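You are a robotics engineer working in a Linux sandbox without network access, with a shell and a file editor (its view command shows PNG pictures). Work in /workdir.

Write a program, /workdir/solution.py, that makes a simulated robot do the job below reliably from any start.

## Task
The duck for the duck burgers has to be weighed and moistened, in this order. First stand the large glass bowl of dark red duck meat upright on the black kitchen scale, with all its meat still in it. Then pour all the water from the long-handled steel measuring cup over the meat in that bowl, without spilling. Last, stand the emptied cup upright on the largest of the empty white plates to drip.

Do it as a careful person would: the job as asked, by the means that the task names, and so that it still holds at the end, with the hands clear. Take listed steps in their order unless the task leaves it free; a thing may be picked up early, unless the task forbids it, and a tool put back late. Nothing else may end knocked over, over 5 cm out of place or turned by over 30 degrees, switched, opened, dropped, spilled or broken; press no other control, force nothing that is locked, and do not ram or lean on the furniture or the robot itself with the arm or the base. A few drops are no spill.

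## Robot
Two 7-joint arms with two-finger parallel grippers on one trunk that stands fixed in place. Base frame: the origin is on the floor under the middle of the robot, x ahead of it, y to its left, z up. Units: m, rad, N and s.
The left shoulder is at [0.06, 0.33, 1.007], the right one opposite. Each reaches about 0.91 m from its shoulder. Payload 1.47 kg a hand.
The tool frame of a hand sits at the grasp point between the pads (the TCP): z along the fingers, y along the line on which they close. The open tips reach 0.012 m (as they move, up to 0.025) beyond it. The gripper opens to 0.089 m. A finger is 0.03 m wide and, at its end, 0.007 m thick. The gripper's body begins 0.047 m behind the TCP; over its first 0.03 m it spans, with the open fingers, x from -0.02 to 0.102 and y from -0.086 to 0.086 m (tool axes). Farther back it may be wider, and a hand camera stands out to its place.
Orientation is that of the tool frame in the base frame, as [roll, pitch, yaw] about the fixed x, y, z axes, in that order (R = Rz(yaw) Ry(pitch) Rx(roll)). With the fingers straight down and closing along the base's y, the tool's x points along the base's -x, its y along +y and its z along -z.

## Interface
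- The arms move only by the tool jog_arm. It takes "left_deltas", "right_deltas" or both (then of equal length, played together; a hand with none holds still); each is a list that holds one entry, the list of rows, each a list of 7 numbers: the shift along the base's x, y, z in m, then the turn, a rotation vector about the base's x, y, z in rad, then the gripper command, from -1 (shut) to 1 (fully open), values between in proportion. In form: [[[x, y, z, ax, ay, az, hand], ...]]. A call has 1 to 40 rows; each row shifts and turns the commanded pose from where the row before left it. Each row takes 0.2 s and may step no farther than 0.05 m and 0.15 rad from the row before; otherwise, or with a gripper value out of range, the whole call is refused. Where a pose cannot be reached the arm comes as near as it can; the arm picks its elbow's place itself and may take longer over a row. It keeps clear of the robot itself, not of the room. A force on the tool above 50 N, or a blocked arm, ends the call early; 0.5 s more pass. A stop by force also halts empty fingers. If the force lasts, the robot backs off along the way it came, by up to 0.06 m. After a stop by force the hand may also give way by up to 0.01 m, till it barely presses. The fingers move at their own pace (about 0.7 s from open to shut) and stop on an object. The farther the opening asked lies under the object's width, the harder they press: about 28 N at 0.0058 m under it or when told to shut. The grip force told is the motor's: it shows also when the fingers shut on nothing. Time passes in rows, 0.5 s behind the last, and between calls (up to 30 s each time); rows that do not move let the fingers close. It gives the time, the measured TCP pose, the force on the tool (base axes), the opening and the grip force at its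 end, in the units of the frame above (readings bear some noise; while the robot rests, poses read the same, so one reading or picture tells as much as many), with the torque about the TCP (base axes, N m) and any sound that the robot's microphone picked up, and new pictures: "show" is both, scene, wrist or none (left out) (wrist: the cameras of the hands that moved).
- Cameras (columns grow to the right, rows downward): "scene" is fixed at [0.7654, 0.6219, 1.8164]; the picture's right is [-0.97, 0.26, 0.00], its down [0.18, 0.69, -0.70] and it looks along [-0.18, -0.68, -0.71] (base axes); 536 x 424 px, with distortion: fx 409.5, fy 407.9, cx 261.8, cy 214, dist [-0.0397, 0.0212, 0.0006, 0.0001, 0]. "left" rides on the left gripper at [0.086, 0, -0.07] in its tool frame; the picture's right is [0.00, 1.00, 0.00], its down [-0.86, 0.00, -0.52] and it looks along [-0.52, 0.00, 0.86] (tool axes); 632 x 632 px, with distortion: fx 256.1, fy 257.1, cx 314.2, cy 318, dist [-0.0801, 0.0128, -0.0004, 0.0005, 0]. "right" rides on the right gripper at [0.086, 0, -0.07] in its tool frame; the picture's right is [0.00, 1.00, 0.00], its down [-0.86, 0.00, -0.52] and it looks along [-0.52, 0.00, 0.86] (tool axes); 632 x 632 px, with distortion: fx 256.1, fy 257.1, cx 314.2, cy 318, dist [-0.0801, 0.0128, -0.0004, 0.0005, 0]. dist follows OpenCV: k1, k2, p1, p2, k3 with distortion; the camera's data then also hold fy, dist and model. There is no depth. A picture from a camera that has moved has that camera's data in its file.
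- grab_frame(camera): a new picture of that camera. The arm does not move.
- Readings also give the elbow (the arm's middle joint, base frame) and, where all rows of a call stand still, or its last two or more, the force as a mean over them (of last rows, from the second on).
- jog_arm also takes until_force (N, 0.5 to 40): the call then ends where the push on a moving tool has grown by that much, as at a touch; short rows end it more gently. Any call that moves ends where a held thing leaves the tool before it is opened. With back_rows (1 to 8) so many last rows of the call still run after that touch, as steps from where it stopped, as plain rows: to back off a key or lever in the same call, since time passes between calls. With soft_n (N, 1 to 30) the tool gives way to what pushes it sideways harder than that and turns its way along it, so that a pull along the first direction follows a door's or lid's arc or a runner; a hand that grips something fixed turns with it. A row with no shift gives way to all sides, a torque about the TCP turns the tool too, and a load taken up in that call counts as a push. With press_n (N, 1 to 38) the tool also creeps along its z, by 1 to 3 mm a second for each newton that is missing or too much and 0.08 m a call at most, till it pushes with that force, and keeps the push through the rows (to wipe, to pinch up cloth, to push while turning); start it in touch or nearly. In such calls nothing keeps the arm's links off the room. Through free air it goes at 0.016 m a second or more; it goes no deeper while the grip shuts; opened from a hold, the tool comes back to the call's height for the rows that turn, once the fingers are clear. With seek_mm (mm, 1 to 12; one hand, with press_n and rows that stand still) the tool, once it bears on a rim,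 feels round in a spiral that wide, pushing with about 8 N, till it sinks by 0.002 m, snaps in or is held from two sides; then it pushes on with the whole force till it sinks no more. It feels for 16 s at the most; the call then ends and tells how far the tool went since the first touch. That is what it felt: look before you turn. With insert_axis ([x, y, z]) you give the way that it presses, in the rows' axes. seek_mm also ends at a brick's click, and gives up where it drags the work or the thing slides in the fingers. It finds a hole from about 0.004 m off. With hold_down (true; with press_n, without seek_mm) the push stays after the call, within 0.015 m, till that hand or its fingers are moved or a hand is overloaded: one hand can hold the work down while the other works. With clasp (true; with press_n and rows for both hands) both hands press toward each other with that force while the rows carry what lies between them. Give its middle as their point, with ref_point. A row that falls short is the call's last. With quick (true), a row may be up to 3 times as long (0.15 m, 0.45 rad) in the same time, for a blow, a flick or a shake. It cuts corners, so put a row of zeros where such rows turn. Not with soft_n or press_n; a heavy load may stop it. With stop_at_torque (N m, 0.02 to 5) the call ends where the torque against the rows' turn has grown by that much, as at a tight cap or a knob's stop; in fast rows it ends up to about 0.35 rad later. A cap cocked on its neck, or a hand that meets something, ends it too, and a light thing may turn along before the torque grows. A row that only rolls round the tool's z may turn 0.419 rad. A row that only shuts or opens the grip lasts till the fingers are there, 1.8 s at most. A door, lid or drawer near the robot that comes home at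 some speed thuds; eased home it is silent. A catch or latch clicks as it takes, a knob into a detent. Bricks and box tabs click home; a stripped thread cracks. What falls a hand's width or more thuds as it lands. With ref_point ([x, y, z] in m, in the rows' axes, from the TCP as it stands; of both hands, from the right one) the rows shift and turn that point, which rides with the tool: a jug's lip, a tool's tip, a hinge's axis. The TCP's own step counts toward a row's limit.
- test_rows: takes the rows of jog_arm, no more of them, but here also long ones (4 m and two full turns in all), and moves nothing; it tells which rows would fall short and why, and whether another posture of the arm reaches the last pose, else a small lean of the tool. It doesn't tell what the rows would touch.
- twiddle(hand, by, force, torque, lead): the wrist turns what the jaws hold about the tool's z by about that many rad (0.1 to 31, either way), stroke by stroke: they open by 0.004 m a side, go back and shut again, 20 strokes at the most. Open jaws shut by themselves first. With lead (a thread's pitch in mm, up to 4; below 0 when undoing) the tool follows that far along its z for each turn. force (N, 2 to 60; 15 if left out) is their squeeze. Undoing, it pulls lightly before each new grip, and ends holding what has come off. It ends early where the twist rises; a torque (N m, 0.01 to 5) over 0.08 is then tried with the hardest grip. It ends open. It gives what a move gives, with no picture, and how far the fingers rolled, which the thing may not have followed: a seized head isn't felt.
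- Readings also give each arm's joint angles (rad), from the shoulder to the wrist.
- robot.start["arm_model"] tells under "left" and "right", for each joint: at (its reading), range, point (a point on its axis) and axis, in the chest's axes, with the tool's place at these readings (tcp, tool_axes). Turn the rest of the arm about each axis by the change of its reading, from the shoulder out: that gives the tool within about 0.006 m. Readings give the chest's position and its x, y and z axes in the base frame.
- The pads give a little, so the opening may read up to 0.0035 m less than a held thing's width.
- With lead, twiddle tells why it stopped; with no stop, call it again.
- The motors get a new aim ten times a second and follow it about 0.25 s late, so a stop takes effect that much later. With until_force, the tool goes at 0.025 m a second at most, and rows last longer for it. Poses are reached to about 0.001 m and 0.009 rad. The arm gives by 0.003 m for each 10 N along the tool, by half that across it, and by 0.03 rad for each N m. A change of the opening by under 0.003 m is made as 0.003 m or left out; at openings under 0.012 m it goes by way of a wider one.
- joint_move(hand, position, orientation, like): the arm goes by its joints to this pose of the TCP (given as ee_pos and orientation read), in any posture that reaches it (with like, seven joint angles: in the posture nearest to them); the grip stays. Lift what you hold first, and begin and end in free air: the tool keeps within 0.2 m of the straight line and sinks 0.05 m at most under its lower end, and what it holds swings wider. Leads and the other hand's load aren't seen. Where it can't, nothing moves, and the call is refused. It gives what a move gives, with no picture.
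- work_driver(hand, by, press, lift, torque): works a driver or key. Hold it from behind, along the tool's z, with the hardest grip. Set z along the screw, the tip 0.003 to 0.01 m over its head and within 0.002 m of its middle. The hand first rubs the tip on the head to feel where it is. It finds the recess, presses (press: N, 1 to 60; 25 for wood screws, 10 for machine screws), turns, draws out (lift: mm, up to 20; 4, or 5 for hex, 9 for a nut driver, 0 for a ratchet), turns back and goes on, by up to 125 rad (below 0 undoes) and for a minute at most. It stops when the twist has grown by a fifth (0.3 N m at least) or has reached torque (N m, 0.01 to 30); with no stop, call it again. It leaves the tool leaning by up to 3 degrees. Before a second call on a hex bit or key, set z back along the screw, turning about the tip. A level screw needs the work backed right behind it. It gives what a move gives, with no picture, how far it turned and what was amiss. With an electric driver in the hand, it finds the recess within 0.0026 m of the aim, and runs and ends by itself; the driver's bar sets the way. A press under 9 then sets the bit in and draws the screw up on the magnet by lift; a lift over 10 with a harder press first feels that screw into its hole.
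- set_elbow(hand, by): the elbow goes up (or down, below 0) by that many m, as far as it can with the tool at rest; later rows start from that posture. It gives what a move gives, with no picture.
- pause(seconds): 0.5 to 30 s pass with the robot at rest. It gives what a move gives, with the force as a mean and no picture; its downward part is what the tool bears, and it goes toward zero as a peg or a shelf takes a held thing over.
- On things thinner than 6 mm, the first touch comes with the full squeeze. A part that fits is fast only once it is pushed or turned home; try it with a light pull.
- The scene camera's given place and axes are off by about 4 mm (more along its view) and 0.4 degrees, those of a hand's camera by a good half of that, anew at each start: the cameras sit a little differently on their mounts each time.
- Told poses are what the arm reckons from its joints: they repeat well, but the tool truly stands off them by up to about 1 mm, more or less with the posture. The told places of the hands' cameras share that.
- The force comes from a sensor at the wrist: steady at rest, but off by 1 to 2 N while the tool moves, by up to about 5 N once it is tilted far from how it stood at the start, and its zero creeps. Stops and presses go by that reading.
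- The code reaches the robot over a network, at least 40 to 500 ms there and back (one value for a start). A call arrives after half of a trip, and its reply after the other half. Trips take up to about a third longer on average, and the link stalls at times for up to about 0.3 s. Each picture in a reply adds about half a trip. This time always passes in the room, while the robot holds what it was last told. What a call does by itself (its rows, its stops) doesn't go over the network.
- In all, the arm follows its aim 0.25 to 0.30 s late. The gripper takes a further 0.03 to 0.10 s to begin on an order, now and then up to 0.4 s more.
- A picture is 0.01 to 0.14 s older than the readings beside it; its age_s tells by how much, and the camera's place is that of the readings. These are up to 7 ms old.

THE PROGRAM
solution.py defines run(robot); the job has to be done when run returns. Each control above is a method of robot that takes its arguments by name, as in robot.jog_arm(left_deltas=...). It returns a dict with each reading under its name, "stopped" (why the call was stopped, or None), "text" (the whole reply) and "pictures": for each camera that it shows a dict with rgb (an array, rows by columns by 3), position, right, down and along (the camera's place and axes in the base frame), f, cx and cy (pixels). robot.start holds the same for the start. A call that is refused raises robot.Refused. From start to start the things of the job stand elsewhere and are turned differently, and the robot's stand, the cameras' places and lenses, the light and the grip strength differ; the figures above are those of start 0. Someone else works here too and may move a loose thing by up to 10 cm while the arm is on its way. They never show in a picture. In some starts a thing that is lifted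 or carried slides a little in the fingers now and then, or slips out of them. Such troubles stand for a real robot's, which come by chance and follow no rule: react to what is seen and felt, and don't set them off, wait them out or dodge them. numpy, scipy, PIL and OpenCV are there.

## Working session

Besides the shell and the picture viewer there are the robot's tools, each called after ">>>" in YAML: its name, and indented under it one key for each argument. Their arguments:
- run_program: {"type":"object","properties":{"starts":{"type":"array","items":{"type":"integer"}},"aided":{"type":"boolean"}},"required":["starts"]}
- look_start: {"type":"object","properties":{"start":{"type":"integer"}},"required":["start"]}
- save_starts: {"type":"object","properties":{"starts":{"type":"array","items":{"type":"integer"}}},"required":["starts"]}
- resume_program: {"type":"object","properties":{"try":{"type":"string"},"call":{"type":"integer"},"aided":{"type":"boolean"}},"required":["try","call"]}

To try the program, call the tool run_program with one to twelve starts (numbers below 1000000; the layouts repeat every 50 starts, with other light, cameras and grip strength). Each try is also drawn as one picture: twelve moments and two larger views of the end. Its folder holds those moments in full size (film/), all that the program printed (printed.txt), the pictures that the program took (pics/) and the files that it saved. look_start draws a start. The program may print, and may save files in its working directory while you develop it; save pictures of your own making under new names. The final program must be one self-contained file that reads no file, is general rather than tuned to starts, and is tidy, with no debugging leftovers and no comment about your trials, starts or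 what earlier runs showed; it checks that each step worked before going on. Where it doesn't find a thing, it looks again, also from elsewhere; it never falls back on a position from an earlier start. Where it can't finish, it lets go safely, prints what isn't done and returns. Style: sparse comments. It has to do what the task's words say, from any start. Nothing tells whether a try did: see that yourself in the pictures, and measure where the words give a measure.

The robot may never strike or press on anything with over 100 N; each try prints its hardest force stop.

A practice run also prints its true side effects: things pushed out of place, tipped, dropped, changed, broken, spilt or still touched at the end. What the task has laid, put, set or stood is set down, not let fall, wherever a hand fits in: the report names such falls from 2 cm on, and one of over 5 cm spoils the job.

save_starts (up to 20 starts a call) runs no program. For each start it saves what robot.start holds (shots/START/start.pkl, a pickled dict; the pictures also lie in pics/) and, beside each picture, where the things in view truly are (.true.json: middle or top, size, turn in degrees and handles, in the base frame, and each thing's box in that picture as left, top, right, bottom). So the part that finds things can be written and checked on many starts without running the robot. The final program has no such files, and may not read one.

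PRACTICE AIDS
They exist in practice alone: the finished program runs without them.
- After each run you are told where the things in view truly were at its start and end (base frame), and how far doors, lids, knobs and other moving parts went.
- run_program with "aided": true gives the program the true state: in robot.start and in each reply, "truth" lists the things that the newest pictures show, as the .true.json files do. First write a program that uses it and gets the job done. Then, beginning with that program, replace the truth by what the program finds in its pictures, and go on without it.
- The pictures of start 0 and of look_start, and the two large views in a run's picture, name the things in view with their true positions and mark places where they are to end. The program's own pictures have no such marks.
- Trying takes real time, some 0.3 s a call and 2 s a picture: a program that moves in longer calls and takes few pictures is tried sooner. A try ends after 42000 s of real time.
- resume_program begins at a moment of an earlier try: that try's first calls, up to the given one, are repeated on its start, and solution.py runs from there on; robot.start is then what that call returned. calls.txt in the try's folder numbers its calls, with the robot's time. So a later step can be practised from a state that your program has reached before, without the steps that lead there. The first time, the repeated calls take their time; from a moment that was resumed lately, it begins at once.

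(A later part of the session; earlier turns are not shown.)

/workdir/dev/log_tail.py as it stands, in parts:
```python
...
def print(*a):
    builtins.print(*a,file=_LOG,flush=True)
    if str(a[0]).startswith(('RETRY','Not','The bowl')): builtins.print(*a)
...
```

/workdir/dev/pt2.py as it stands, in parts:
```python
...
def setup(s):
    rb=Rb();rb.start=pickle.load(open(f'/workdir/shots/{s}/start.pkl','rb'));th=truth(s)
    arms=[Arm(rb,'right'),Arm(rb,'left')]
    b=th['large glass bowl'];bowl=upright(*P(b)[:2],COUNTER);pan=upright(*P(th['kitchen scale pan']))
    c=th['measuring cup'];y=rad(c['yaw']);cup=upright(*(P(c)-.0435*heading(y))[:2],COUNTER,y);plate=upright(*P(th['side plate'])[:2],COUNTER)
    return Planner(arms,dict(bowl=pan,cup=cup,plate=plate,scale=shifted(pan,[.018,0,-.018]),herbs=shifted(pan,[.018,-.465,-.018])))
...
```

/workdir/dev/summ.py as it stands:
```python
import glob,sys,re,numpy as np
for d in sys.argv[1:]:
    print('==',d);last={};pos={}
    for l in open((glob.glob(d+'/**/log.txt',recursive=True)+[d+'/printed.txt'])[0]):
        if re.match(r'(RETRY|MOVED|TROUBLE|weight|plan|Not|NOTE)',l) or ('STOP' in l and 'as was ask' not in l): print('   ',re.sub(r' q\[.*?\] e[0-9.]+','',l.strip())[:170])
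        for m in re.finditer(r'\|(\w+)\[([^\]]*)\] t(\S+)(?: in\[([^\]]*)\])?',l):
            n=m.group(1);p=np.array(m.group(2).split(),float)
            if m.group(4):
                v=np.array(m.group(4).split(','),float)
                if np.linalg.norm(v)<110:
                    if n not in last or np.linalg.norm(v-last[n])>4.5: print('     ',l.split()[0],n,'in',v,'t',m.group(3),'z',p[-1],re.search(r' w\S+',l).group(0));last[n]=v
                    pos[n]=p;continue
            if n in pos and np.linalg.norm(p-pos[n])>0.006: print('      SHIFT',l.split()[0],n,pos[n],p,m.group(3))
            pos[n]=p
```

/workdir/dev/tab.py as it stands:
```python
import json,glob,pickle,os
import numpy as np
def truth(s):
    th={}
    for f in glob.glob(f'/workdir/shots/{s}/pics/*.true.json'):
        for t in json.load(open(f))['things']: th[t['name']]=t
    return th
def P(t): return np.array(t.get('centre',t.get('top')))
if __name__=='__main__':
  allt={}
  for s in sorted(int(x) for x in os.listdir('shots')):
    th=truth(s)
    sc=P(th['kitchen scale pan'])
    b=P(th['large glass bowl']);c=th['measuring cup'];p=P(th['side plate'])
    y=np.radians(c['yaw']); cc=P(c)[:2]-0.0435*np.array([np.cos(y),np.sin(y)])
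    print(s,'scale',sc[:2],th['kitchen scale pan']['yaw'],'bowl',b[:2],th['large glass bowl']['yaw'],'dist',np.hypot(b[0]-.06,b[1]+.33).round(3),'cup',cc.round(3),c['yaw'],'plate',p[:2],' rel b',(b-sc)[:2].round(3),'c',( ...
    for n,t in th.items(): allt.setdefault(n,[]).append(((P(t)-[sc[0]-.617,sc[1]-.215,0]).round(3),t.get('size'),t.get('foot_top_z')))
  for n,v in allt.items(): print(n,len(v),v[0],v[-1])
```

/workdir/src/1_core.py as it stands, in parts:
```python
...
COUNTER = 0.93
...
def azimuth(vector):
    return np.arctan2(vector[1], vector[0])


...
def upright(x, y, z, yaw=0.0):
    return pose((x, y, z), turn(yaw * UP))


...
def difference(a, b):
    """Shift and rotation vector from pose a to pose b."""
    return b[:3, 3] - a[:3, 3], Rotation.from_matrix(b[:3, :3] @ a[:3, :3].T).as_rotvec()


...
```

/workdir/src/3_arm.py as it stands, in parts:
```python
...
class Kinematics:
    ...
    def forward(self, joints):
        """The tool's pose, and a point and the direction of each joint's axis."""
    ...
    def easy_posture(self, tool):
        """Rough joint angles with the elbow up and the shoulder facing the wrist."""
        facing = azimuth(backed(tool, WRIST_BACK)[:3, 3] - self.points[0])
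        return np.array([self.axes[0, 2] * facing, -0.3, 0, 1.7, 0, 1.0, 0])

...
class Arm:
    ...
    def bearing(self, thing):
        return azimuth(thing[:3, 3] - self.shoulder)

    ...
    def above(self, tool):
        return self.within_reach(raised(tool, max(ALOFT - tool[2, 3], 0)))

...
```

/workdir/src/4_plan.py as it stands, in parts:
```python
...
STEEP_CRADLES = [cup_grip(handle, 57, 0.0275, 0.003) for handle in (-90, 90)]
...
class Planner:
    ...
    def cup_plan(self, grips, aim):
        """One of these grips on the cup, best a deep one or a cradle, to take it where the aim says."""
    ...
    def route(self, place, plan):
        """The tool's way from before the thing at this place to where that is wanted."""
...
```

>>> run_program:
  starts: [91,64,8,45,20,39]
  aided: true

```text
start 91: the program ran to its end; ended at 231 s after 138 calls; force stops 0; side effects: none; picture: runs/028_start91/film.png
truly, at the start (base frame, m): large glass bowl middle [0.92, -0.219, 0.968], turned 90.0 degrees; kitchen scale pan top [0.617, 0.265, 0.948], turned 90.0 degrees; measuring cup middle [0.635, 0.075, 0.956], turned -148.0 degrees; side plate top [0.856, -0.008, 0.936], turned 0.0 degrees; tomato ketchup bottle flip lid middle [0.565, 0.44, 1.13], turned to -0.0 degrees (shut 0.0, open 150.0); tomato ketchup bottle middle [0.565, 0.44, 1.028], turned 90.0 degrees; glass herb bowl middle [0.635, -0.2, 0.958], turned 90.0 degrees; kitchen scale middle [0.635, 0.265, 0.939], turned 90.0 degrees
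truly, at the end (base frame, m): large glass bowl middle [0.623, 0.274, 0.986], turned 124.0 degrees; measuring cup middle [0.878, -0.042, 0.962], turned -64.0 degrees; side plate top [0.856, -0.008, 0.936], turned 0.0 degrees; duck meat piece middle [0.591, 0.261, 0.991]; tomato ketchup bottle flip lid middle [0.565, 0.44, 1.13], turned to -0.0 degrees (shut 0.0, open 150.0); duck meat piece middle [0.651, 0.293, 0.99]; duck meat piece middle [0.621, 0.278, 0.966]; kitchen scale middle [0.635, 0.265, 0.939], turned 90.0 degrees; tomato ketchup bottle middle [0.565, 0.44, 1.028], turned 90.0 degrees; kitchen scale tare button middle [0.721, 0.32, 0.949], slid to -0.0 (shut 0.0, open 0.002); mild mustard bottle middle [0.56, 0.54, 1.022], turned 90.0 degrees; bun heel middle [0.83, 0.305, 0.938]; salt shaker middle [0.56, 0.64, 0.974], turned 90.0 degrees; pepper mill middle [0.56, 0.72, 1.02], turned 90.0 degrees
truly, parts that move: tomato ketchup bottle flip lid turns from 0 (shut) to 150 (open) degrees: -0 at the start, -0 to -0 on the way, -0 at the end; scoop thumb lever turns from 0 (shut) to 12 (open) degrees: -0 at the start, -0 to -0 on the way, -0 at the end; kitchen scale tare button slides from 0 (shut) to 2 (open) mm: -0 at the start, -0 to -0 on the way, -0 at the end
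The bowl is on the scale, the water is poured and the cup is on the plate.

start 64: the program ran to its end; ended at 338 s after 180 calls; force stops 0; side effects: none; picture: runs/028_start64/film.png
truly, at the start (base frame, m): large glass bowl middle [0.933, -0.239, 0.968], turned -1.0 degrees; kitchen scale pan top [0.617, 0.215, 0.948], turned 90.0 degrees; measuring cup middle [0.631, 0.032, 0.956], turned 137.0 degrees; side plate top [0.85, 0.06, 0.936], turned 90.0 degrees; tomato ketchup bottle flip lid middle [0.565, 0.39, 1.13], turned to -0.0 degrees (shut 0.0, open 150.0); tomato ketchup bottle middle [0.565, 0.39, 1.028], turned 90.0 degrees; kitchen scale middle [0.635, 0.215, 0.939], turned 90.0 degrees; mild mustard bottle middle [0.56, 0.49, 1.022], turned 90.0 degrees
truly, at the end (base frame, m): large glass bowl middle [0.617, 0.215, 0.986], turned 2.0 degrees; kitchen scale pan top [0.617, 0.215, 0.948], turned 90.0 degrees; measuring cup middle [0.876, 0.025, 0.962], turned -60.0 degrees; side plate top [0.85, 0.06, 0.936], turned 90.0 degrees; tomato ketchup bottle flip lid middle [0.565, 0.39, 1.13], turned to -0.0 degrees (shut 0.0, open 150.0); duck meat piece middle [0.618, 0.181, 0.989]; duck meat piece middle [0.617, 0.249, 0.991]; duck meat piece middle [0.619, 0.215, 0.966]; kitchen scale middle [0.635, 0.215, 0.939], turned 90.0 degrees; tomato ketchup bottle middle [0.565, 0.39, 1.028], turned 90.0 degrees; kitchen scale tare button middle [0.721, 0.27, 0.949], slid to -0.0 (shut 0.0, open 0.002); mild mustard bottle middle [0.56, 0.49, 1.022], turned 90.0 degrees; pepper mill middle [0.56, 0.67, 1.02], turned 90.0 degrees; bun heel middle [0.83, 0.255, 0.938]; salt shaker middle [0.56, 0.59, 0.974], turned 90.0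 degrees; side plate middle [0.85, 0.06, 0.94], turned 90.0 degrees
truly, parts that move: tomato ketchup bottle flip lid turns from 0 (shut) to 150 (open) degrees: -0 at the start, -0 to -0 on the way, -0 at the end; scoop thumb lever turns from 0 (shut) to 12 (open) degrees: -0 at the start, -0 to -0 on the way, -0 at the end; kitchen scale tare button slides from 0 (shut) to 2 (open) mm: -0 at the start, -0 to -0 on the way, -0 at the end
RETRY advance the cup slid in the fingers as it was lifted
The bowl is on the scale, the water is poured and the cup is on the plate.

start 8: the program ran to its end; ended at 200 s after 121 calls; force stops 0; side effects: none; picture: runs/028_start8/film.png
truly, at the start (base frame, m): large glass bowl middle [0.941, -0.257, 0.968], turned -92.0 degrees; kitchen scale pan top [0.617, 0.215, 0.948], turned 90.0 degrees; measuring cup middle [0.572, -0.006, 0.956], turned -104.0 degrees; side plate top [0.85, 0.06, 0.936], turned 90.0 degrees; tomato ketchup bottle flip lid middle [0.565, 0.39, 1.13], turned to -0.0 degrees (shut 0.0, open 150.0); half burger wrapper middle [0.686, -0.729, 0.947], its own corners [[0.684, -0.714, 0.934], [0.694, -0.717, 0.936], [0.698, -0.761, 0.93], [0.692, -0.763, 0.93]], 39% lying open
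truly, at the end (base frame, m): large glass bowl middle [0.624, 0.22, 0.986], turned -58.0 degrees; kitchen scale pan top [0.617, 0.215, 0.948], turned 90.0 degrees; measuring cup middle [0.876, 0.025, 0.962], turned -60.0 degrees; side plate top [0.85, 0.06, 0.936], turned 90.0 degrees; duck meat piece middle [0.593, 0.204, 0.989]; tomato ketchup bottle flip lid middle [0.565, 0.39, 1.13], turned to -0.0 degrees (shut 0.0, open 150.0); duck meat piece middle [0.653, 0.238, 0.991]; duck meat piece middle [0.624, 0.219, 0.966]; kitchen scale middle [0.635, 0.215, 0.939], turned 90.0 degrees; tomato ketchup bottle middle [0.565, 0.39, 1.028], turned 90.0 degrees; kitchen scale tare button middle [0.721, 0.27, 0.949], slid to -0.0 (shut 0.0, open 0.002); mild mustard bottle middle [0.56, 0.49, 1.022], turned 90.0 degrees; pepper mill middle [0.56, 0.67, 1.02], turned 90.0 degrees; bun heel middle [0.83, 0.254, 0.938]; salt shaker middle [0.56, 0.59, 0.974], turned 90.0 degrees; side plate middle [0.85, 0.06, 0.94], turned 90.0 degrees
truly, parts that move: tomato ketchup bottle flip lid turns from 0 (shut) to 150 (open) degrees: -0 at the start, -0 to -0 on the way, -0 at the end; scoop thumb lever turns from 0 (shut) to 12 (open) degrees: -0 at the start, -0 to -0 on the way, -0 at the end; kitchen scale tare button slides from 0 (shut) to 2 (open) mm: -0 at the start, -0 to -0 on the way, -0 at the end
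The bowl is on the scale, the water is poured and the cup is on the plate.

start 45: the program ran to its end; ended at 291 s after 154 calls; force stops 0; side effects: none; picture: runs/028_start45/film.png
truly, at the start (base frame, m): large glass bowl middle [0.92, -0.219, 0.968], turned 90.0 degrees; kitchen scale pan top [0.617, 0.265, 0.948], turned 90.0 degrees; measuring cup middle [0.648, -0.007, 0.956], turned 0.0 degrees; side plate top [0.85, 0.11, 0.936], turned 90.0 degrees; tomato ketchup bottle flip lid middle [0.565, 0.44, 1.13], turned to -0.0 degrees (shut 0.0, open 150.0); tomato ketchup bottle middle [0.565, 0.44, 1.028], turned 90.0 degrees; kitchen scale middle [0.635, 0.265, 0.939], turned 90.0 degrees
truly, at the end (base frame, m): large glass bowl middle [0.621, 0.27, 0.986], turned 127.0 degrees; kitchen scale pan top [0.617, 0.265, 0.948], turned 90.0 degrees; measuring cup middle [0.879, 0.073, 0.962], turned -55.0 degrees; side plate top [0.85, 0.11, 0.936], turned 90.0 degrees; tomato ketchup bottle flip lid middle [0.565, 0.44, 1.13], turned to -0.0 degrees (shut 0.0, open 150.0); duck meat piece middle [0.593, 0.25, 0.991]; tomato ketchup bottle middle [0.565, 0.44, 1.028], turned 90.0 degrees; duck meat piece middle [0.649, 0.289, 0.989]; duck meat piece middle [0.62, 0.27, 0.966]; kitchen scale middle [0.635, 0.265, 0.939], turned 90.0 degrees; kitchen scale tare button middle [0.721, 0.32, 0.949], slid to -0.0 (shut 0.0, open 0.002); mild mustard bottle middle [0.56, 0.54, 1.022], turned 90.0 degrees; bun heel middle [0.83, 0.304, 0.938]
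truly, parts that move: tomato ketchup bottle flip lid turns from 0 (shut) to 150 (open) degrees: -0 at the start, -0 to -0 on the way, -0 at the end; scoop thumb lever turns from 0 (shut) to 12 (open) degrees: -0 at the start, -0 to -0 on the way, -0 at the end; kitchen scale tare button slides from 0 (shut) to 2 (open) mm: -0 at the start, -0 to -0 on the way, -0 at the end
The bowl is on the scale, the water is poured and the cup is on the plate.

start 20: the program ran to its end; ended at 234 s after 122 calls; force stops 0; side effects: none; picture: runs/028_start20/film.png
truly, at the start (base frame, m): large glass bowl middle [0.92, -0.269, 0.968], turned 90.0 degrees; kitchen scale pan top [0.617, 0.215, 0.948], turned 90.0 degrees; measuring cup middle [0.616, 0.014, 0.956], turned 136.0 degrees; side plate top [0.839, -0.015, 0.936], turned -82.0 degrees; tomato ketchup bottle flip lid middle [0.565, 0.39, 1.13], turned to -0.0 degrees (shut 0.0, open 150.0); tomato ketchup bottle middle [0.565, 0.39, 1.028], turned 90.0 degrees; kitchen scale middle [0.635, 0.215, 0.939], turned 90.0 degrees; glass herb bowl middle [0.635, -0.25, 0.958], turned 90.0 degrees
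truly, at the end (base frame, m): large glass bowl middle [0.618, 0.218, 0.986], turned 141.0 degrees; kitchen scale pan top [0.617, 0.215, 0.948], turned 90.0 degrees; measuring cup middle [0.829, 0.025, 0.962], turned 110.0 degrees; side plate top [0.839, -0.015, 0.936], turned -82.0 degrees; duck meat piece middle [0.596, 0.191, 0.991]; tomato ketchup bottle flip lid middle [0.565, 0.39, 1.13], turned to -0.0 degrees (shut 0.0, open 150.0); duck meat piece middle [0.641, 0.243, 0.989]; duck meat piece middle [0.617, 0.218, 0.966]; kitchen scale middle [0.635, 0.215, 0.939], turned 90.0 degrees; tomato ketchup bottle middle [0.565, 0.39, 1.028], turned 90.0 degrees; kitchen scale tare button middle [0.721, 0.27, 0.949], slid to -0.0 (shut 0.0, open 0.002); mild mustard bottle middle [0.56, 0.49, 1.022], turned 90.0 degrees; pepper mill middle [0.56, 0.67, 1.02], turned 90.0 degrees; salt shaker middle [0.56, 0.59, 0.974], turned 90.0 degrees; bun heel middle [0.83, 0.255, 0.938]; side plate middle [0.839, -0.015, 0.94], turned -82.0 degrees
truly, parts that move: tomato ketchup bottle flip lid turns from 0 (shut) to 150 (open) degrees: -0 at the start, -0 to -0 on the way, -0 at the end; scoop thumb lever turns from 0 (shut) to 12 (open) degrees: -0 at the start, -0 to -0 on the way, -0 at the end; kitchen scale tare button slides from 0 (shut) to 2 (open) mm: -0 at the start, -0 to -0 on the way, -0 at the end
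The bowl is on the scale, the water is poured and the cup is on the plate.

start 39: the program ran to its end; ended at 443 s after 263 calls; force stops 0; side effects: none; picture: runs/028_start39/film.png
truly, at the start (base frame, m): large glass bowl middle [0.77, -0.219, 0.968], turned 90.0 degrees; kitchen scale pan top [0.467, 0.265, 0.948], turned 90.0 degrees; measuring cup middle [0.469, 0.087, 0.956], turned 179.0 degrees; side plate top [0.7, 0.11, 0.936], turned 90.0 degrees; tomato ketchup bottle flip lid middle [0.415, 0.44, 1.13], turned to -0.0 degrees (shut 0.0, open 150.0); kitchen scale middle [0.485, 0.265, 0.939], turned 90.0 degrees; half burger wrapper middle [0.536, -0.679, 0.947], its own corners [[0.534, -0.664, 0.934], [0.544, -0.667, 0.936], [0.548, -0.711, 0.93], [0.542, -0.713, 0.93]], 39% lying open; beef burger half middle [0.539, -0.704, 0.948]; tomato ketchup bottle middle [0.415, 0.44, 1.028], turned 90.0 degrees; beef burger half middle [0.54, -0.738, 0.948]; half burger wrapper middle [0.541, -0.764, 0.946], its own corners [[0.54, -0.782, 0.93], [0.536, -0.778, 0.93], [0.533, -0.729, 0.93], [0.537, -0.728, 0.93]], 41% lying open; kitchen scale tare button middle [0.571, 0.32, 0.949], slid to -0.0 (shut 0.0, open 0.002); processor start key middle [0.725, -0.599, 1.044], slid to -0.0 (shut 0.0, open 0.002); processor pulse key middle [0.743, -0.629, 1.044], slid to -0.0 (shut 0.0, open 0.002); portion scoop middle [0.629, -0.344, 0.942], turned 97.0 degrees; scoop thumb lever middle [0.594, -0.318, 0.949], turned to -0.0 degrees (shut 0.0, open 12.0)
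truly, at the end (base frame, m): large glass bowl middle [0.466, 0.27, 0.986], turned 170.0 degrees; kitchen scale pan top [0.467, 0.265, 0.948], turned 90.0 degrees; measuring cup middle [0.724, 0.071, 0.962], turned -59.0 degrees; side plate top [0.7, 0.11, 0.936], turned 90.0 degrees; tomato ketchup bottle flip lid middle [0.415, 0.44, 1.13], turned to -0.0 degrees (shut 0.0, open 150.0); duck meat piece middle [0.46, 0.236, 0.991]; duck meat piece middle [0.473, 0.304, 0.989]; tomato ketchup bottle middle [0.415, 0.44, 1.028], turned 90.0 degrees; duck meat piece middle [0.465, 0.27, 0.966]; kitchen scale middle [0.485, 0.265, 0.939], turned 90.0 degrees; kitchen scale tare button middle [0.571, 0.32, 0.949], slid to -0.0 (shut 0.0, open 0.002); mild mustard bottle middle [0.41, 0.54, 1.022], turned 90.0 degrees; bun heel middle [0.68, 0.304, 0.938]; salt shaker middle [0.41, 0.64, 0.974], turned 90.0 degrees; processor start key middle [0.725, -0.599, 1.044], slid to -0.0 (shut 0.0, open 0.002); half burger wrapper middle [0.536, -0.679, 0.947], its own corners [[0.534, -0.664, 0.934], [0.544, -0.667, 0.936], [0.548, -0.711, 0.93], [0.542, -0.713, 0.93]], 39% lying open
truly, parts that move: tomato ketchup bottle flip lid turns from 0 (shut) to 150 (open) degrees: -0 at the start, -0 to -0 on the way, -0 at the end; kitchen scale tare button slides from 0 (shut) to 2 (open) mm: -0 at the start, -0 to -0 on the way, -0 at the end; processor start key slides from 0 (shut) to 2 (open) mm: -0 at the start, -0 to -0 on the way, -0 at the end; processor pulse key slides from 0 (shut) to 2 (open) mm: -0 at the start, -0 to -0 on the way, -0 at the end; scoop thumb lever turns from 0 (shut) to 12 (open) degrees: -0 at the start, -0 to -0 on the way, -0 at the end; processor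 stop key slides from 0 (shut) to 2 (open) mm: -0 at the start, -0 to -0 on the way, -0 at the end
RETRY advance the cup slid in the fingers as it was lifted
RETRY advance the cup could not be taken this way
RETRY advance the cup has been moved
RETRY advance the cup could not be taken this way
The bowl is on the scale, the water is poured and the cup is on the plate.
```

```bash
cd /workdir && python3 dev/summ.py runs/028_*
```

```text
== runs/028_start20
    plan bowl right c1.5 az-8 lean54 z0.991 h8 >44
      44.5 bowl in [-34.  55.  32.] t 1 z 0.969  w0.0085
    plan cup right c2.5 az46 lean66 z0.954 h90 lip-165 to74
      102.7 cup in [  4. -42.   5.] t 0 z 0.956  w0.0772
    plan cup right c-1.2 az45 lean57 z0.954 h90 >22
== runs/028_start39
    plan bowl right c0.4 az-23 lean47 z0.991 h23 >56
      43.1 bowl in [-29.  55.  38.] t 0 z 0.968  w0.0081
    plan cup right c4.6 az-39 lean5 z0.960 h-142 >64
      90.7 cup in [-32.  26.   1.] t 0 z 0.956  w0.0792
    plan cup right c2.4 az12 lean66 z0.954 h-90 lip165 to56
      136.6 cup in [-1. 43.  2.] t 17 z 0.973  w0.078
    NOTE slid
    RETRY advance the cup slid in the fingers as it was lifted
      SHIFT 145.8 cup [0.513 0.043 0.966] [0.518 0.045 0.96 ] 3
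    plan cup left c5.1 az-31 lean5 z0.960 h-39 >-39
      187.7 cup in [36. 27.  8.] t 0 z 0.956  w0.0792
      191.2 cup in [33. 30. 10.] t 1 z 0.973  w0.0789
    plan cup right c2.4 az6 lean66 z0.954 h-90 lip165 to56
      230.4 cup in [ 4. 42.  5.] t 0 z 0.976  w0.0771
    RETRY advance the cup could not be taken this way
      SHIFT 342.2 cup [0.51  0.012 0.956] [ 0.45  -0.008  0.956] 0
    RETRY advance the cup has been moved
    RETRY advance the cup could not be taken this way
    plan cup left c0.0 az-46 lean25 z0.960 h-39 >-19
      416.1 cup in [31. 28. 19.] t 0 z 0.976  w0.0792
== runs/028_start45
    plan bowl right c1.6 az8 lean54 z0.991 h-8 >47
      43.6 bowl in [-38. -55.  32.] t 1 z 0.968  w0.0093
    plan cup left c4.5 az13 lean5 z0.960 h-13 >-77
      109.1 cup in [39. 10.  8.] t 0 z 0.956  w0.0795
    plan cup right c3.2 az0 lean66 z0.954 h-90 lip165 to17
      157.5 cup in [ 5. 42.  2.] t 2 z 0.958  w0.0777
    plan cup left c1.1 az-50 lean44 z0.966 h-39 >-15
      259.8 cup in [18. 28. 30.] t 0 z 0.956  w0.0792
== runs/028_start64
    plan bowl right c2.2 az42 lean47 z0.991 h-42 >44
      46.9 bowl in [-32.  56.  39.] t 1 z 0.968  w0.008
    plan cup right c2.5 az48 lean66 z0.954 h90 lip-165 to74
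      100.3 cup in [  4. -42.   3.] t 0 z 0.956  w0.0771
      102.1 cup in [  0. -42.  -1.] t 20 z 0.974  w0.0784
    NOTE slid
    RETRY advance the cup slid in the fingers as it was lifted
      SHIFT 112.4 cup [0.626 0.03  0.967] [0.635 0.036 0.959] 2
    plan cup left c5.3 az-92 lean25 z0.960 h-142 >40
      160.5 cup in [-30.  26. -10.] t 0 z 0.976  w0.0792
    plan cup right c2.4 az-13 lean66 z0.954 h-90 lip165 to29
      212.4 cup in [ 4. 43.  4.] t 0 z 0.956  w0.0771
    plan cup right c0.2 az-11 lean57 z0.955 h-90 >26
== runs/028_start8
    plan bowl right c2.4 az8 lean54 z0.991 h-8 >44
      41.7 bowl in [-38. -54.  32.] t 1 z 0.968  w0.0093
    plan cup right c2.4 az-15 lean66 z0.954 h-90 lip165 to29
      92.1 cup in [ 4. 42.  3.] t 0 z 0.976  w0.0772
      95.6 cup in [ 0. 43.  0.] t 19 z 1.089  w0.0781
    NOTE slid
      SHIFT 144.6 cup [ 0.57  -0.005  0.963] [ 0.574 -0.004  0.956] 0
    plan cup right c1.7 az-6 lean57 z0.955 h-90 >26
      173.0 cup in [ 7. 43.  4.] t 2 z 0.958  w0.0772
== runs/028_start91
    plan bowl right c1.6 az8 lean54 z0.991 h-8 >47
      41.7 bowl in [-36. -54.  33.] t 1 z 0.968  w0.0084
      51.2 bowl in [-39. -55.  44.] t 3 z 1.045  w0.0076
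    plan cup right c5.4 az20 lean25 z0.960 h-167 >77
      90.6 cup in [-39.   9. -13.] t 0 z 0.976  w0.0792
    plan cup right c2.4 az0 lean66 z0.954 h-90 lip165 to32
      118.3 cup in [ 4. 42.  4.] t 0 z 0.956  w0.0773
      123.5 cup in [ 0. 43.  0.] t 17 z 1.089  w0.0779
    NOTE slid
      157.1 cup in [ 5. 41. -4.] t 1 z 1.112  w0.0752
      SHIFT 172.6 cup [0.663 0.028 0.966] [0.662 0.026 0.958] 1
    plan cup right c-2.0 az-8 lean57 z0.955 h-90 >22
      201.8 cup in [ 7. 43.  5.] t 1 z 0.957  w0.0773
      212.6 cup in [11. 42.  7.] t 1 z 0.995  w0.076
```

```bash
cd /workdir && f=$(find runs/028_start39 -name log.txt); awk '/^  2[6-9][0-9]\./{p=1} p' $f | cut -c1-230 | head -120
```

```text
  261.9 jog_a r p[0.508 0.246 1.087] q[-1.7 -0.7 2.1 1.4 -1.5 -0.6 0.9] e1.22 w0.0771 g20.9 f[-0.3 0.0 -0.8] |cup[0.535 0.252 1.12] t50 in[6, 42, 4]
  pic 45 right tip_out/tilt/g/check_grip
  inhand cup 2mm 1deg
  265.4 jog_a r p[0.489 0.236 1.089] q[-1.7 -0.5 2.2 1.6 -1.3 -0.6 1.5] e1.24 w0.0771 g20.8 f[-0.3 0.1 -1.1] |cup[0.528 0.217 1.092] t1 in[5, 43, 4]
  pic 46 right tip_out/tilt/g/check_grip
  inhand cup 2mm 2deg
  267.3 pause r p[0.489 0.236 1.089] q[-1.7 -0.5 2.2 1.6 -1.3 -0.6 1.5] e1.24 w0.0771 g21.1 f[-0.2 0.1 -1.2]
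  268.5 jog_a r p[0.489 0.236 1.094] q[-1.7 -0.5 2.2 1.6 -1.3 -0.5 1.6] e1.24 w0.0771 g20.8 f[-0.4 0.2 -1.0] |cup[0.528 0.217 1.097] t1 in[5, 43, 4]
  269.8 jog_a r p[0.489 0.236 1.094] q[-1.7 -0.5 2.2 1.6 -1.4 -0.5 1.6] e1.24 w0.0771 g20.9 f[-0.2 0.0 -1.1] |cup[0.528 0.217 1.098] t0 in[6, 43, 4]
  273.1 jog_a r p[0.499 0.052 1.094] q[-0.6 -0.6 1.3 2.2 -0.9 0.2 1.6] e1.26 w0.0771 g21.0 f[-0.3 0.5 -0.9] |cup[0.51 0.011 1.096] t0 in[4, 42, 5]
  275.9 jog_a r p[0.499 0.053 0.983] q[-0.9 -0.9 1.5 2.3 -0.9 -0.0 1.8] e1.20 w0.0771 g20.8 f[-0.1 0.3 -1.0] |cup[0.51 0.012 0.986] t0 in[5, 42, 5]
  277.0 pause r p[0.499 0.053 0.984] q[-0.9 -0.9 1.5 2.3 -0.9 -0.0 1.8] e1.20 w0.0771 g21.5 f[-0.1 0.3 -0.9]
  280.8 jog_a r p[0.499 0.053 0.954] q[-0.9 -1.0 1.6 2.3 -0.8 -0.1 1.9] e1.17 w0.0771 g21.4 f[-0.3 0.7 0.0] |cup[0.51 0.012 0.956] t0 in[4, 42, 5] STOP stopped in row 16 (right hand): the force on the tool changed by as much as wa
  282.2 jog_a r p[0.499 0.053 0.954] q[-0.9 -1.0 1.6 2.3 -0.8 -0.1 1.9] e1.17 w0.0888 g0.0 f[-0.4 0.4 -0.4]
  284.9 jog_a r p[0.445 0.048 1.008] q[-0.6 -0.8 1.4 2.4 -0.8 0.1 1.7] e1.22 w0.0888 g0.0 f[-0.6 0.2 -0.6]
  288.1 jog_a r p[0.445 0.048 1.23] q[-0.1 -0.5 0.9 2.1 -0.6 0.6 1.2] e1.28 w0.0888 g0.1 f[-0.4 0.2 -0.4]
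  test every row is in reach
  290.7 jog_a r p[0.622 0.056 1.229] q[0.0 0.2 0.6 1.5 -0.2 0.6 0.1] e1.29 w0.0888 g0.1 f[-0.3 0.4 -0.3]
  292.3 joint r p[0.622 0.056 1.231] q[0.6 0.2 -0.0 1.5 0.0 0.6 -0.0] e1.29 w0.0888 g0.0 f[-0.1 0.3 -0.6]
  294.2 jog_a r p[0.621 0.057 1.108] q[0.6 0.2 -0.0 1.8 -0.0 0.2 0.0] e1.29 w0.0888 g0.0 f[-0.3 -0.1 -0.3]
  pic 47 right g/advance/rest_cup/inspect
  see plate 1.00 [0.698, 0.109, 0.932] yaw0 err[-2, -1]
  296.9 jog_a r p[0.432 -0.008 1.109] q[0.7 -0.5 0.1 2.5 0.1 0.2 -0.1] e1.29 w0.0888 g0.0 f[-0.2 0.3 -0.4]
  pic 48 right g/advance/rest_cup/inspect
  see cup 1.03 [0.503, 0.054, 0.929] yaw-85 err[-4, -1]
  see cup 1.03 [0.503, 0.054, 0.929] yaw-85 err[-4, -1]
  299.9 jog_a r p[0.432 -0.008 1.231] q[0.6 -0.5 0.1 2.2 0.1 0.6 -0.0] e1.29 w0.0888 g0.1 f[-0.2 0.1 -0.4]
  test every row is in reach
  302.4 jog_a r p[0.458 0.05 1.23] q[0.0 -0.3 0.8 1.9 -0.6 0.8 1.1] e1.30 w0.0888 g0.2 f[-0.4 0.2 -0.3]
  303.3 joint r p[0.458 0.05 1.23] q[0.0 -0.3 0.8 1.9 -0.6 0.8 1.1] e1.30 w0.0888 g0.1 f[-0.5 0.3 -0.3]
  305.5 jog_a r p[0.457 0.05 1.067] q[-0.2 -0.3 1.0 2.2 -0.9 0.5 1.5] e1.29 w0.0888 g0.0 f[-0.2 0.4 -0.3]
  pic 49 right pick/g/reach_for/look_again
  see cup 1.01 [0.503, 0.054, 0.93] yaw-85 err[-3, -1]
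  307.4 jog_a r p[0.458 0.051 1.007] q[-0.5 -0.2 1.3 2.3 -1.2 0.5 1.8] e1.29 w0.0888 g0.0 f[-0.4 0.2 -0.4]
  pic 50 right pick/g/reach_for/look_again
  see cup 1.03 [0.503, 0.053, 0.931] yaw-86 err[-3, -2]
RETRY advance the cup could not be taken this way
  309.4 pause r p[0.458 0.051 1.007] q[-0.5 -0.2 1.3 2.3 -1.2 0.5 1.8] e1.29 w0.0888 g0.1 f[-0.3 0.1 -0.2]
  312.1 jog_a r p[0.409 0.046 1.069] q[-0.0 -0.4 0.9 2.3 -0.8 0.6 1.5] e1.29 w0.0888 g0.1 f[-0.3 0.2 -0.4]
  314.7 jog_a r p[0.408 0.047 1.23] q[0.2 -0.4 0.7 2.0 -0.6 0.8 1.1] e1.29 w0.0888 g0.0 f[-0.3 0.5 -0.3]
  test every row is in reach
  317.3 jog_a r p[0.62 0.055 1.23] q[0.2 0.2 0.5 1.5 -0.1 0.6 0.1] e1.29 w0.0888 g0.2 f[-0.1 0.2 -0.2]
  318.7 joint r p[0.62 0.056 1.23] q[0.6 0.1 0.0 1.5 -0.0 0.6 0.0] e1.29 w0.0888 g0.0 f[-0.3 0.3 -0.1]
  320.5 jog_a r p[0.62 0.056 1.109] q[0.6 0.2 0.0 1.9 -0.0 0.3 0.0] e1.29 w0.0888 g0.1 f[-0.2 0.5 -0.2]
  pic 51 right g/advance/rest_cup/inspect
  see plate 0.99 [0.698, 0.109, 0.932] yaw0 err[-2, -1]
  323.3 jog_a r p[0.432 -0.008 1.109] q[0.6 -0.5 0.1 2.5 0.1 0.2 -0.1] e1.29 w0.0888 g0.0 f[-0.3 0.6 -0.1]
  pic 52 right g/advance/rest_cup/inspect
  see cup 1.03 [0.502, 0.054, 0.929] yaw-85 err[-4, -2]
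  326.1 jog_a r p[0.432 -0.009 1.23] q[0.7 -0.5 0.0 2.2 0.0 0.6 -0.0] e1.29 w0.0888 g0.1 f[-0.4 0.2 -0.3]
  test every row is in reach
  330.6 jog_a r p[0.4 -0.5 1.337] q[0.5 -0.9 -0.6 1.9 -0.1 1.2 -0.5] e1.21 w0.0888 g0.1 f[-0.3 0.4 -0.4]
  332.3 joint r p[0.4 -0.5 1.337] q[-0.2 -0.6 -0.4 1.8 0.5 1.3 -1.0] e1.27 w0.0888 g0.0 f[-0.1 0.5 -0.4]
  test every row is in reach
  336.5 jog_a l p[0.487 0.069 1.231] q[-0.1 -0.2 0.5 1.6 0.3 1.3 -0.4] e1.30 w0.0888 g0.2 f[0.1 0.0 -0.3]
  338.2 joint l p[0.488 0.069 1.23] q[0.7 -0.2 -0.2 1.6 0.1 1.3 -0.3] e1.30 w0.0888 g0.0 f[0.3 -0.1 -0.4]
  340.3 jog_a l p[0.488 0.068 1.09] q[0.7 -0.2 -0.2 2.1 0.1 0.9 -0.3] e1.30 w0.0888 g0.2 f[0.2 -0.3 0.0]
  pic 53 left pick/g/reach_for/look_again
  see cup 1.06 [0.504, 0.057, 0.925] yaw-83 err[-3, 2]
  342.2 jog_a l p[0.488 0.072 1.031] q[0.7 -0.2 -0.2 2.2 0.1 0.7 -0.3] e1.30 w0.0888 g0.0 f[-0.1 -0.3 0.0] |cup[0.45 -0.008 0.956] t0
  pic 54 left pick/g/reach_for/look_again
  see cup 0.98 [0.445, 0.037, 0.926] yaw-84 err[-2, 2]
RETRY advance the cup has been moved
  344.2 pause l p[0.488 0.072 1.031] q[0.7 -0.2 -0.2 2.2 0.1 0.7 -0.3] e1.30 w0.0888 g0.1 f[0.1 -0.3 -0.1]
  346.8 jog_a l p[0.47 0.09 1.116] q[0.7 -0.3 -0.2 2.1 0.1 0.9 -0.3] e1.30 w0.0888 g0.0 f[0.3 -0.2 -0.2]
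  349.3 jog_a l p[0.609 0.14 1.109] q[0.5 -0.2 -0.2 2.2 -0.1 0.2 0.1] e1.30 w0.0888 g0.0 f[-0.1 -0.2 -0.1]
  pic 55 left g/advance/rest_cup/inspect
  see plate 1.00 [0.7, 0.111, 0.926] yaw0 err[0, 1]
  352.4 jog_a l p[0.37 0.094 1.109] q[0.7 -0.9 -0.0 2.8 -0.1 0.4 0.1] e1.23 w0.0888 g0.0 f[-0.1 -0.3 -0.1]
  pic 56 left g/advance/rest_cup/inspect
  see cup 0.98 [0.447, 0.036, 0.922] yaw-86 err[0, 1]
  355.3 jog_a l p[0.37 0.094 1.23] q[0.7 -0.9 -0.0 2.4 -0.1 0.7 0.0] e1.24 w0.0888 g0.1 f[-0.1 -0.3 -0.2]
  test every row is in reach
  359.5 jog_a l p[0.401 0.5 1.337] q[0.6 -1.0 -0.6 1.9 -0.2 1.2 -0.4] e1.20 w0.0888 g0.0 f[-0.1 -0.4 0.0]
  361.2 joint l p[0.401 0.5 1.337] q[-0.2 -0.6 -0.4 1.9 0.5 1.3 -1.0] e1.27 w0.0888 g0.1 f[-0.1 0.0 0.2]
  test every row is in reach
  366.0 jog_a r p[0.401 0.033 1.23] q[-0.5 -1.1 1.0 2.0 0.6 0.9 0.3] e1.17 w0.0888 g0.1 f[-0.2 0.3 -0.5]
  368.1 joint r p[0.402 0.033 1.229] q[0.2 -0.5 0.7 2.0 -0.5 0.9 1.1] e1.29 w0.0888 g0.1 f[-0.4 0.4 -0.2]
  370.4 jog_a r p[0.402 0.033 1.066] q[0.0 -0.5 0.9 2.4 -0.7 0.5 1.5] e1.28 w0.0888 g0.1 f[-0.3 0.5 -0.5]
  pic 57 right pick/g/reach_for/look_again
  see cup 1.03 [0.444, 0.034, 0.929] yaw-87 err[-3, -1]
  372.2 jog_a r p[0.399 0.032 1.008] q[-0.2 -0.5 1.1 2.4 -0.9 0.4 1.7] e1.28 w0.0888 g0.2 f[-0.2 0.4 -0.5]
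  pic 58 right pick/g/reach_for/look_again
  see cup 1.03 [0.444, 0.033, 0.931] yaw-87 err[-3, -2]
RETRY advance the cup could not be taken this way
  374.2 pause r p[0.4 0.032 1.008] q[-0.2 -0.5 1.1 2.4 -0.9 0.4 1.7] e1.28 w0.0888 g0.1 f[-0.3 0.4 -0.4]
  376.9 jog_a r p[0.349 0.029 1.071] q[0.2 -0.6 0.9 2.4 -0.6 0.6 1.5] e1.27 w0.0888 g0.1 f[-0.4 0.4 -0.6]
  379.4 jog_a r p[0.349 0.03 1.23] q[0.3 -0.6 0.7 2.1 -0.5 0.9 1.1] e1.27 w0.0888 g0.0 f[-0.4 0.3 -0.4]
  test every row is in reach
  382.3 jog_a r p[0.623 0.057 1.229] q[0.3 0.2 0.3 1.5 -0.1 0.6 0.1] e1.29 w0.0888 g0.1 f[-0.3 0.4 -0.4]
  383.5 joint r p[0.623 0.057 1.23] q[0.6 0.2 0.0 1.5 0.0 0.6 -0.0] e1.29 w0.0888 g0.0 f[-0.1 0.3 -0.2]
  385.4 jog_a r p[0.622 0.057 1.108] q[0.6 0.2 0.0 1.8 -0.0 0.3 0.0] e1.29 w0.0888 g0.0 f[-0.5 0.2 -0.1]
  pic 59 right g/advance/rest_cup/inspect
  see plate 1.00 [0.698, 0.109, 0.932] yaw0 err[-2, -1]
  388.7 jog_a r p[0.376 -0.032 1.11] q[0.7 -0.7 0.1 2.7 0.1 0.3 -0.1] e1.26 w0.0888 g0.0 f[-0.2 0.2 -0.3]
  pic 60 right g/advance/rest_cup/inspect
  see cup 1.02 [0.443, 0.034, 0.93] yaw-85 err[-4, -2]
  391.6 jog_a r p[0.375 -0.032 1.23] q[0.7 -0.7 0.1 2.3 0.1 0.7 -0.1] e1.26 w0.0888 g0.0 f[-0.2 0.2 -0.4]
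  test every row is in reach
  396.0 jog_a r p[0.4 -0.5 1.337] q[0.5 -0.9 -0.6 1.9 -0.1 1.2 -0.5] e1.21 w0.0888 g0.0 f[-0.2 0.3 -0.5]
  397.7 joint r p[0.401 -0.5 1.337] q[-0.2 -0.6 -0.4 1.9 0.5 1.3 -1.0] e1.27 w0.0888 g0.0 f[-0.3 0.3 -0.5]
  test every row is in reach
  401.9 jog_a l p[0.428 0.05 1.23] q[-0.1 -0.4 0.5 1.7 0.4 1.3 -0.4] e1.30 w0.0888 g0.2 f[0.2 -0.2 -0.2]
  403.8 joint l p[0.428 0.049 1.23] q[0.9 -0.3 -0.2 1.8 -0.0 1.3 -0.1] e1.30 w0.0888 g0.0 f[0.1 -0.1 -0.2]
  405.9 jog_a l p[0.428 0.049 1.09] q[0.8 -0.4 -0.2 2.2 0.0 0.9 -0.2] e1.30 w0.0888 g0.0 f[0.3 -0.2 -0.2]
  pic 61 left pick/g/reach_for/look_again
  see cup 1.06 [0.444, 0.037, 0.924] yaw-84 err[-3, 2]
  407.9 jog_a l p[0.429 0.052 1.031] q[0.8 -0.4 -0.2 2.4 0.0 0.7 -0.2] e1.30 w0.0888 g0.2 f[0.4 -0.2 -0.1]
  pic 62 left pick/g/reach_for/look_again
  see cup 1.05 [0.445, 0.037, 0.924] yaw-85 err[-2, 2]
  test every row is in reach
  412.7 jog_a l p[0.444 0.037 0.96] q[0.8 -0.2 -0.2 2.4 0.1 0.5 -0.2] e1.30 w0.0888 g0.1 f[0.2 -0.4 -0.1]
  pic 63 left rest_cup/pick/g/reach_for
  inhand cup 5mm 1deg
plan cup left c0.0 az-46 lean25 z0.960 h-39 >-19
  414.5 jog_a l p[0.444 0.037 0.96] q[0.8 -0.2 -0.2 2.4 0.1 0.5 -0.2] e1.30 w0.0792 g21.0 f[0.2 -0.4 0.5]
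  416.1 jog_a l p[0.445 0.037 0.98] q[0.8 -0.2 -0.2 2.4 0.1 0.5 -0.2] e1.30 w0.0792 g20.8 f[0.3 -0.4 -0.9] |cup[0.45 -0.008 0.976] t0 in[31, 28, 19]
  pic 64 left rest_cup/pick/g/check_grip
  inhand cup 5mm 1deg
  417.6 jog_a l p[0.445 0.037 0.999] q[0.8 -0.3 -0.2 2.4 0.0 0.6 -0.2] e1.30 w0.0792 g20.8 f[0.2 -0.3 -1.0] |cup[0.45 -0.008 0.995] t0 in[31, 28, 19]
```

```bash
cd /workdir && cat dev/pt2.py | head -30; cat > dev/pt8.py <<'EOF'
import sys;sys.path.insert(0,'/workdir/dev')
from pt2 import *
def play(m,joints,path):
    (tool, points, axes)=m.forward(joints);out=[]
    for goal in path:
        shift, spin = difference(tool, goal);mx=0;el=9
        for left in range(int(max(norm(shift) / 0.012, norm(spin) / 0.06)) + 1, 0, -1):
            jacobian = np.c_[np.cross(axes, tool[:3, 3] - points), axes].T
            d=pinv(jacobian) @ np.concatenate(difference(tool, goal)) / left;joints = joints + d;mx=max(mx,abs(d).max())
            tool, points, axes = m.forward(joints);el=min(el,points[3,2])
        print('   ',joints.round(2),f'{mx:.2f} e{el:.2f}')
if __name__=='__main__':
    pl=setup(39);arm=pl.arms[0];pl.places['cup']=upright(.503,.053,COUNTER,rad(-86))
    print(arm.model.limits.T)
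    p=pl.cup_plan(STEEP_CRADLES,pl.on_plate);r=pl.route(pl.places['cup'],p);print(p.cost,np.degrees(azimuth(p.goal[:3,2])),np.degrees(arm.bearing(p.goal)))
    play(arm.model,arm.model.easy_posture(r[0]),[arm.above(r[0]),*r])
    print();play(arm.model,np.array([-.5,-.2,1.3,2.3,-1.2,.5,1.8]),r)
EOF
python3 dev/pt8.py;  f=$(find runs/028_start45 -name log.txt); awk '/^  22[0-9]\./{p=1} p' $f | cut -c1-200 | head -40
```

```text
import sys,time,pickle;sys.path.insert(0,'/workdir/dev')
for f in('1_core','3_arm','4_plan'): exec(open(f'/workdir/src/{f}.py').read())
from tab import truth,P
from multiprocessing import Pool
class Rb: pass
def setup(s):
    rb=Rb();rb.start=pickle.load(open(f'/workdir/shots/{s}/start.pkl','rb'));th=truth(s)
    arms=[Arm(rb,'right'),Arm(rb,'left')]
    b=th['large glass bowl'];bowl=upright(*P(b)[:2],COUNTER);pan=upright(*P(th['kitchen scale pan']))
    c=th['measuring cup'];y=rad(c['yaw']);cup=upright(*(P(c)-.0435*heading(y))[:2],COUNTER,y);plate=upright(*P(th['side plate'])[:2],COUNTER)
    return Planner(arms,dict(bowl=pan,cup=cup,plate=plate,scale=shifted(pan,[.018,0,-.018]),herbs=shifted(pan,[.018,-.465,-.018])))
def one(s):
    pl=setup(s);cup=pl.places['cup'];o=f"{s} cup{cup[:2,3].round(2)} y{np.degrees(azimuth(cup[:3,0])):.0f} bowl{pl.places['bowl'][:2,3].round(2)}"
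    for arm,(k,grip) in product(pl.arms,enumerate(CRADLES)):
        ps=pl.pours(arm,grip)
        if not ps: continue
        p=ps[0];o+=f"\n   {arm.name[0]}{k} pour{p.cost:.1f} to{np.degrees(p.toward):.0f}:"
        for az in (-45,-30,-15,0,15,30,45):
            place=upright(*cup[:3,3],rad(az)-azimuth(inv(grip)[:3,2]));pl.places['cup']=place
            t=pl.taking(arm,grip,place,clutter=None)+pl.crowding(placed(place,CUP))
            o+=f" {az}:{min(t,99):.1f}/{min(2*arm.strain(pl.route('cup',p),True),99):.1f}" if t<99 else ''
        pl.places['cup']=cup
    return o
if __name__=='__main__':
    for o in Pool(4).map(one,range(0,14)): print(o)
[[-3.05433 -2.02458 -3.05433 -0.05236 -3.05433 -1.65806 -3.05433]
 [ 3.05433  2.05949  3.05433  3.15905  3.05433  3.10669  3.05433]]
-2.1502282836541484 34.50852298766841 34.50852298766841
    [ 0.61 -0.2   0.34  1.87 -0.86  0.93  1.24] 0.08 e1.30
    [ 0.55 -0.05  0.39  2.25 -1.37  0.7   1.9 ] 0.04 e1.30
    [ 0.52  0.14  0.36  2.17 -1.58  0.69  2.05] 0.04 e1.29
    [ 0.51  0.    0.37  2.13 -1.33  0.67  1.78] 0.04 e1.29
    [ 0.14  0.62  0.51  1.5  -1.04  0.15  0.78] 0.12 e1.22
    [ 0.36  0.7   0.17  1.47 -1.32 -0.04  1.17] 0.08 e1.20

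    [-0.46 -0.24  1.33  2.26 -1.19  0.51  1.83] 0.01 e1.29
    [-1.11 -0.38  1.86  2.19 -1.28  0.32  1.98] 0.20 e1.27
    [-0.86 -0.04  1.71  2.13 -1.29  0.63  1.77] 0.07 e1.28
    [-2.73 -0.55  3.32  1.58 -0.51  0.03  0.42] 0.15 e1.23
    [-2.57 -0.67  3.08  1.62 -0.54 -0.16  0.52] 0.04 e1.20
  222.5 jog_a r p[0.55 -0.009 1.23] q[-0.4 -0.3 1.0 2.0 -0.7 0.5 1.2] e1.29 w0.0887 g0.1 f[0.1 0.4 0.0]
  test every row is in reach
  225.2 jog_a r p[0.732 0.043 1.23] q[-0.0 0.7 1.1 0.9 -0.9 0.9 0.3] e1.21 w0.0887 g0.1 f[0.2 0.2 0.1]
  227.4 joint r p[0.731 0.043 1.23] q[0.5 0.5 0.0 1.0 -0.0 0.8 0.0] e1.24 w0.0887 g0.0 f[0.3 0.3 0.0]
  229.3 jog_a r p[0.771 0.066 1.109] q[0.5 0.7 0.0 1.1 -0.0 0.5 0.0] e1.20 w0.0887 g0.1 f[0.2 0.3 0.1]
  pic 35 right g/advance/rest_cup/inspect
  see plate 0.98 [0.854, 0.11, 0.934] yaw0 err[4, 0]
  232.9 jog_a r p[0.527 -0.057 1.11] q[0.5 -0.3 0.0 2.4 0.0 0.2 -0.0] e1.30 w0.0887 g0.1 f[0.3 0.2 0.1]
  pic 36 right g/advance/rest_cup/inspect
  see cup 1.03 [0.611, -0.008, 0.931] yaw-89 err[2, 0]
  see cup 1.03 [0.611, -0.008, 0.931] yaw-89 err[2, 0]
  235.9 jog_a r p[0.527 -0.057 1.23] q[0.5 -0.3 0.0 2.0 0.0 0.6 -0.0] e1.30 w0.0887 g0.0 f[0.2 0.4 0.0]
  test every row is in reach
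  240.3 jog_a r p[0.4 -0.5 1.336] q[0.4 -0.9 -0.6 1.9 -0.0 1.2 -0.6] e1.22 w0.0887 g0.1 f[0.4 0.4 0.1]
  242.0 joint r p[0.4 -0.5 1.337] q[-0.2 -0.6 -0.4 1.9 0.5 1.3 -1.0] e1.27 w0.0887 g0.0 f[0.1 0.5 0.1]
  test every row is in reach
  246.8 jog_a l p[0.588 0.019 1.229] q[0.1 -0.0 0.4 1.6 0.4 0.8 -0.6] e1.30 w0.0884 g0.1 f[-0.2 0.5 -0.3]
  248.3 joint l p[0.588 0.019 1.23] q[0.1 -0.0 0.4 1.6 0.4 0.8 -0.6] e1.30 w0.0884 g0.0 f[0.1 0.3 -0.2]
  250.4 jog_a l p[0.588 0.02 1.086] q[0.1 0.0 0.4 2.0 0.6 0.5 -0.8] e1.30 w0.0884 g0.1 f[0.0 0.4 0.0]
  pic 37 left pick/g/reach_for/look_again
  see cup 1.06 [0.608, -0.007, 0.928] yaw-89 err[-1, 0]
  252.6 jog_a l p[0.587 0.019 1.028] q[0.1 0.1 0.4 2.1 0.7 0.3 -0.9] e1.30 w0.0884 g0.1 f[-0.2 0.5 -0.1]
  pic 38 left pick/g/reach_for/look_again
  see cup 1.05 [0.609, -0.008, 0.93] yaw-89 err[0, 0]
  test every row is in reach
  257.8 jog_a l p[0.609 -0.008 0.965] q[0.2 0.3 0.4 2.0 0.7 0.2 -1.0] e1.28 w0.0884 g0.0 f[-0.2 0.3 -0.2]
  pic 39 left rest_cup/pick/g/reach_for
  inhand cup 2mm 2deg
plan cup left c1.1 az-50 lean44 z0.966 h-39 >-15
  259.8 jog_a l p[0.609 -0.008 0.966] q[0.2 0.3 0.4 2.0 0.7 0.2 -1.0] e1.28 w0.0792 g27.5 f[0.0 0.6 0.5] |cup[0.609 -0.052 0.956] t0 in[18, 28, 30]
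  261.6 jog_a l p[0.609 -0.008 0.986] q[0.2 0.2 0.4 2.0 0.7 0.2 -0.9] e1.28 w0.0792 g28.1 f[0.1 0.2 -1.0] |cup[0.609 -0.052 0.976] t0 in[17, 28, 30]
  pic 40 left rest_cup/pick/g/check_grip
  inhand cup 1mm 2deg
  263.4 jog_a l p[0.608 -0.008 1.004] q[0.2 0.2 0.4 2.0 0.6 0.3 -0.9] e1.28 w0.0792 g27.8 f[0.0 0.3 -0.8] |cup[0.608 -0.052 0.994] t0 in[17, 29, 30]
  265.4 jog_a l p[0.674 0.023 1.005] q[0.3 0.3 0.2 1.9 0.5 0.3 -0.7] e1.27 w0.0792 g28.3 f[-0.2 0.6 -0.8] |cup[0.681 -0.02 0.995] t0 in[17, 28, 30]
  pic 41 left deliver/carry/g/check_grip
  inhand cup 1mm 2deg
  pic 42 left advance/rest_cup/deliver/glance
  see plate 0.97 [0.851, 0.11, 0.93] yaw0 err[1, 0]
  269.8 jog_a l p[0.854 0.111 1.005] q[0.4 0.8 -0.2 1.1 0.2 0.5 -0.1] e1.17 w0.0792 g27.6 f[-0.1 0.1 -0.6] |cup[0.878 0.074 0.996] t0 in[18, 29, 30]
```

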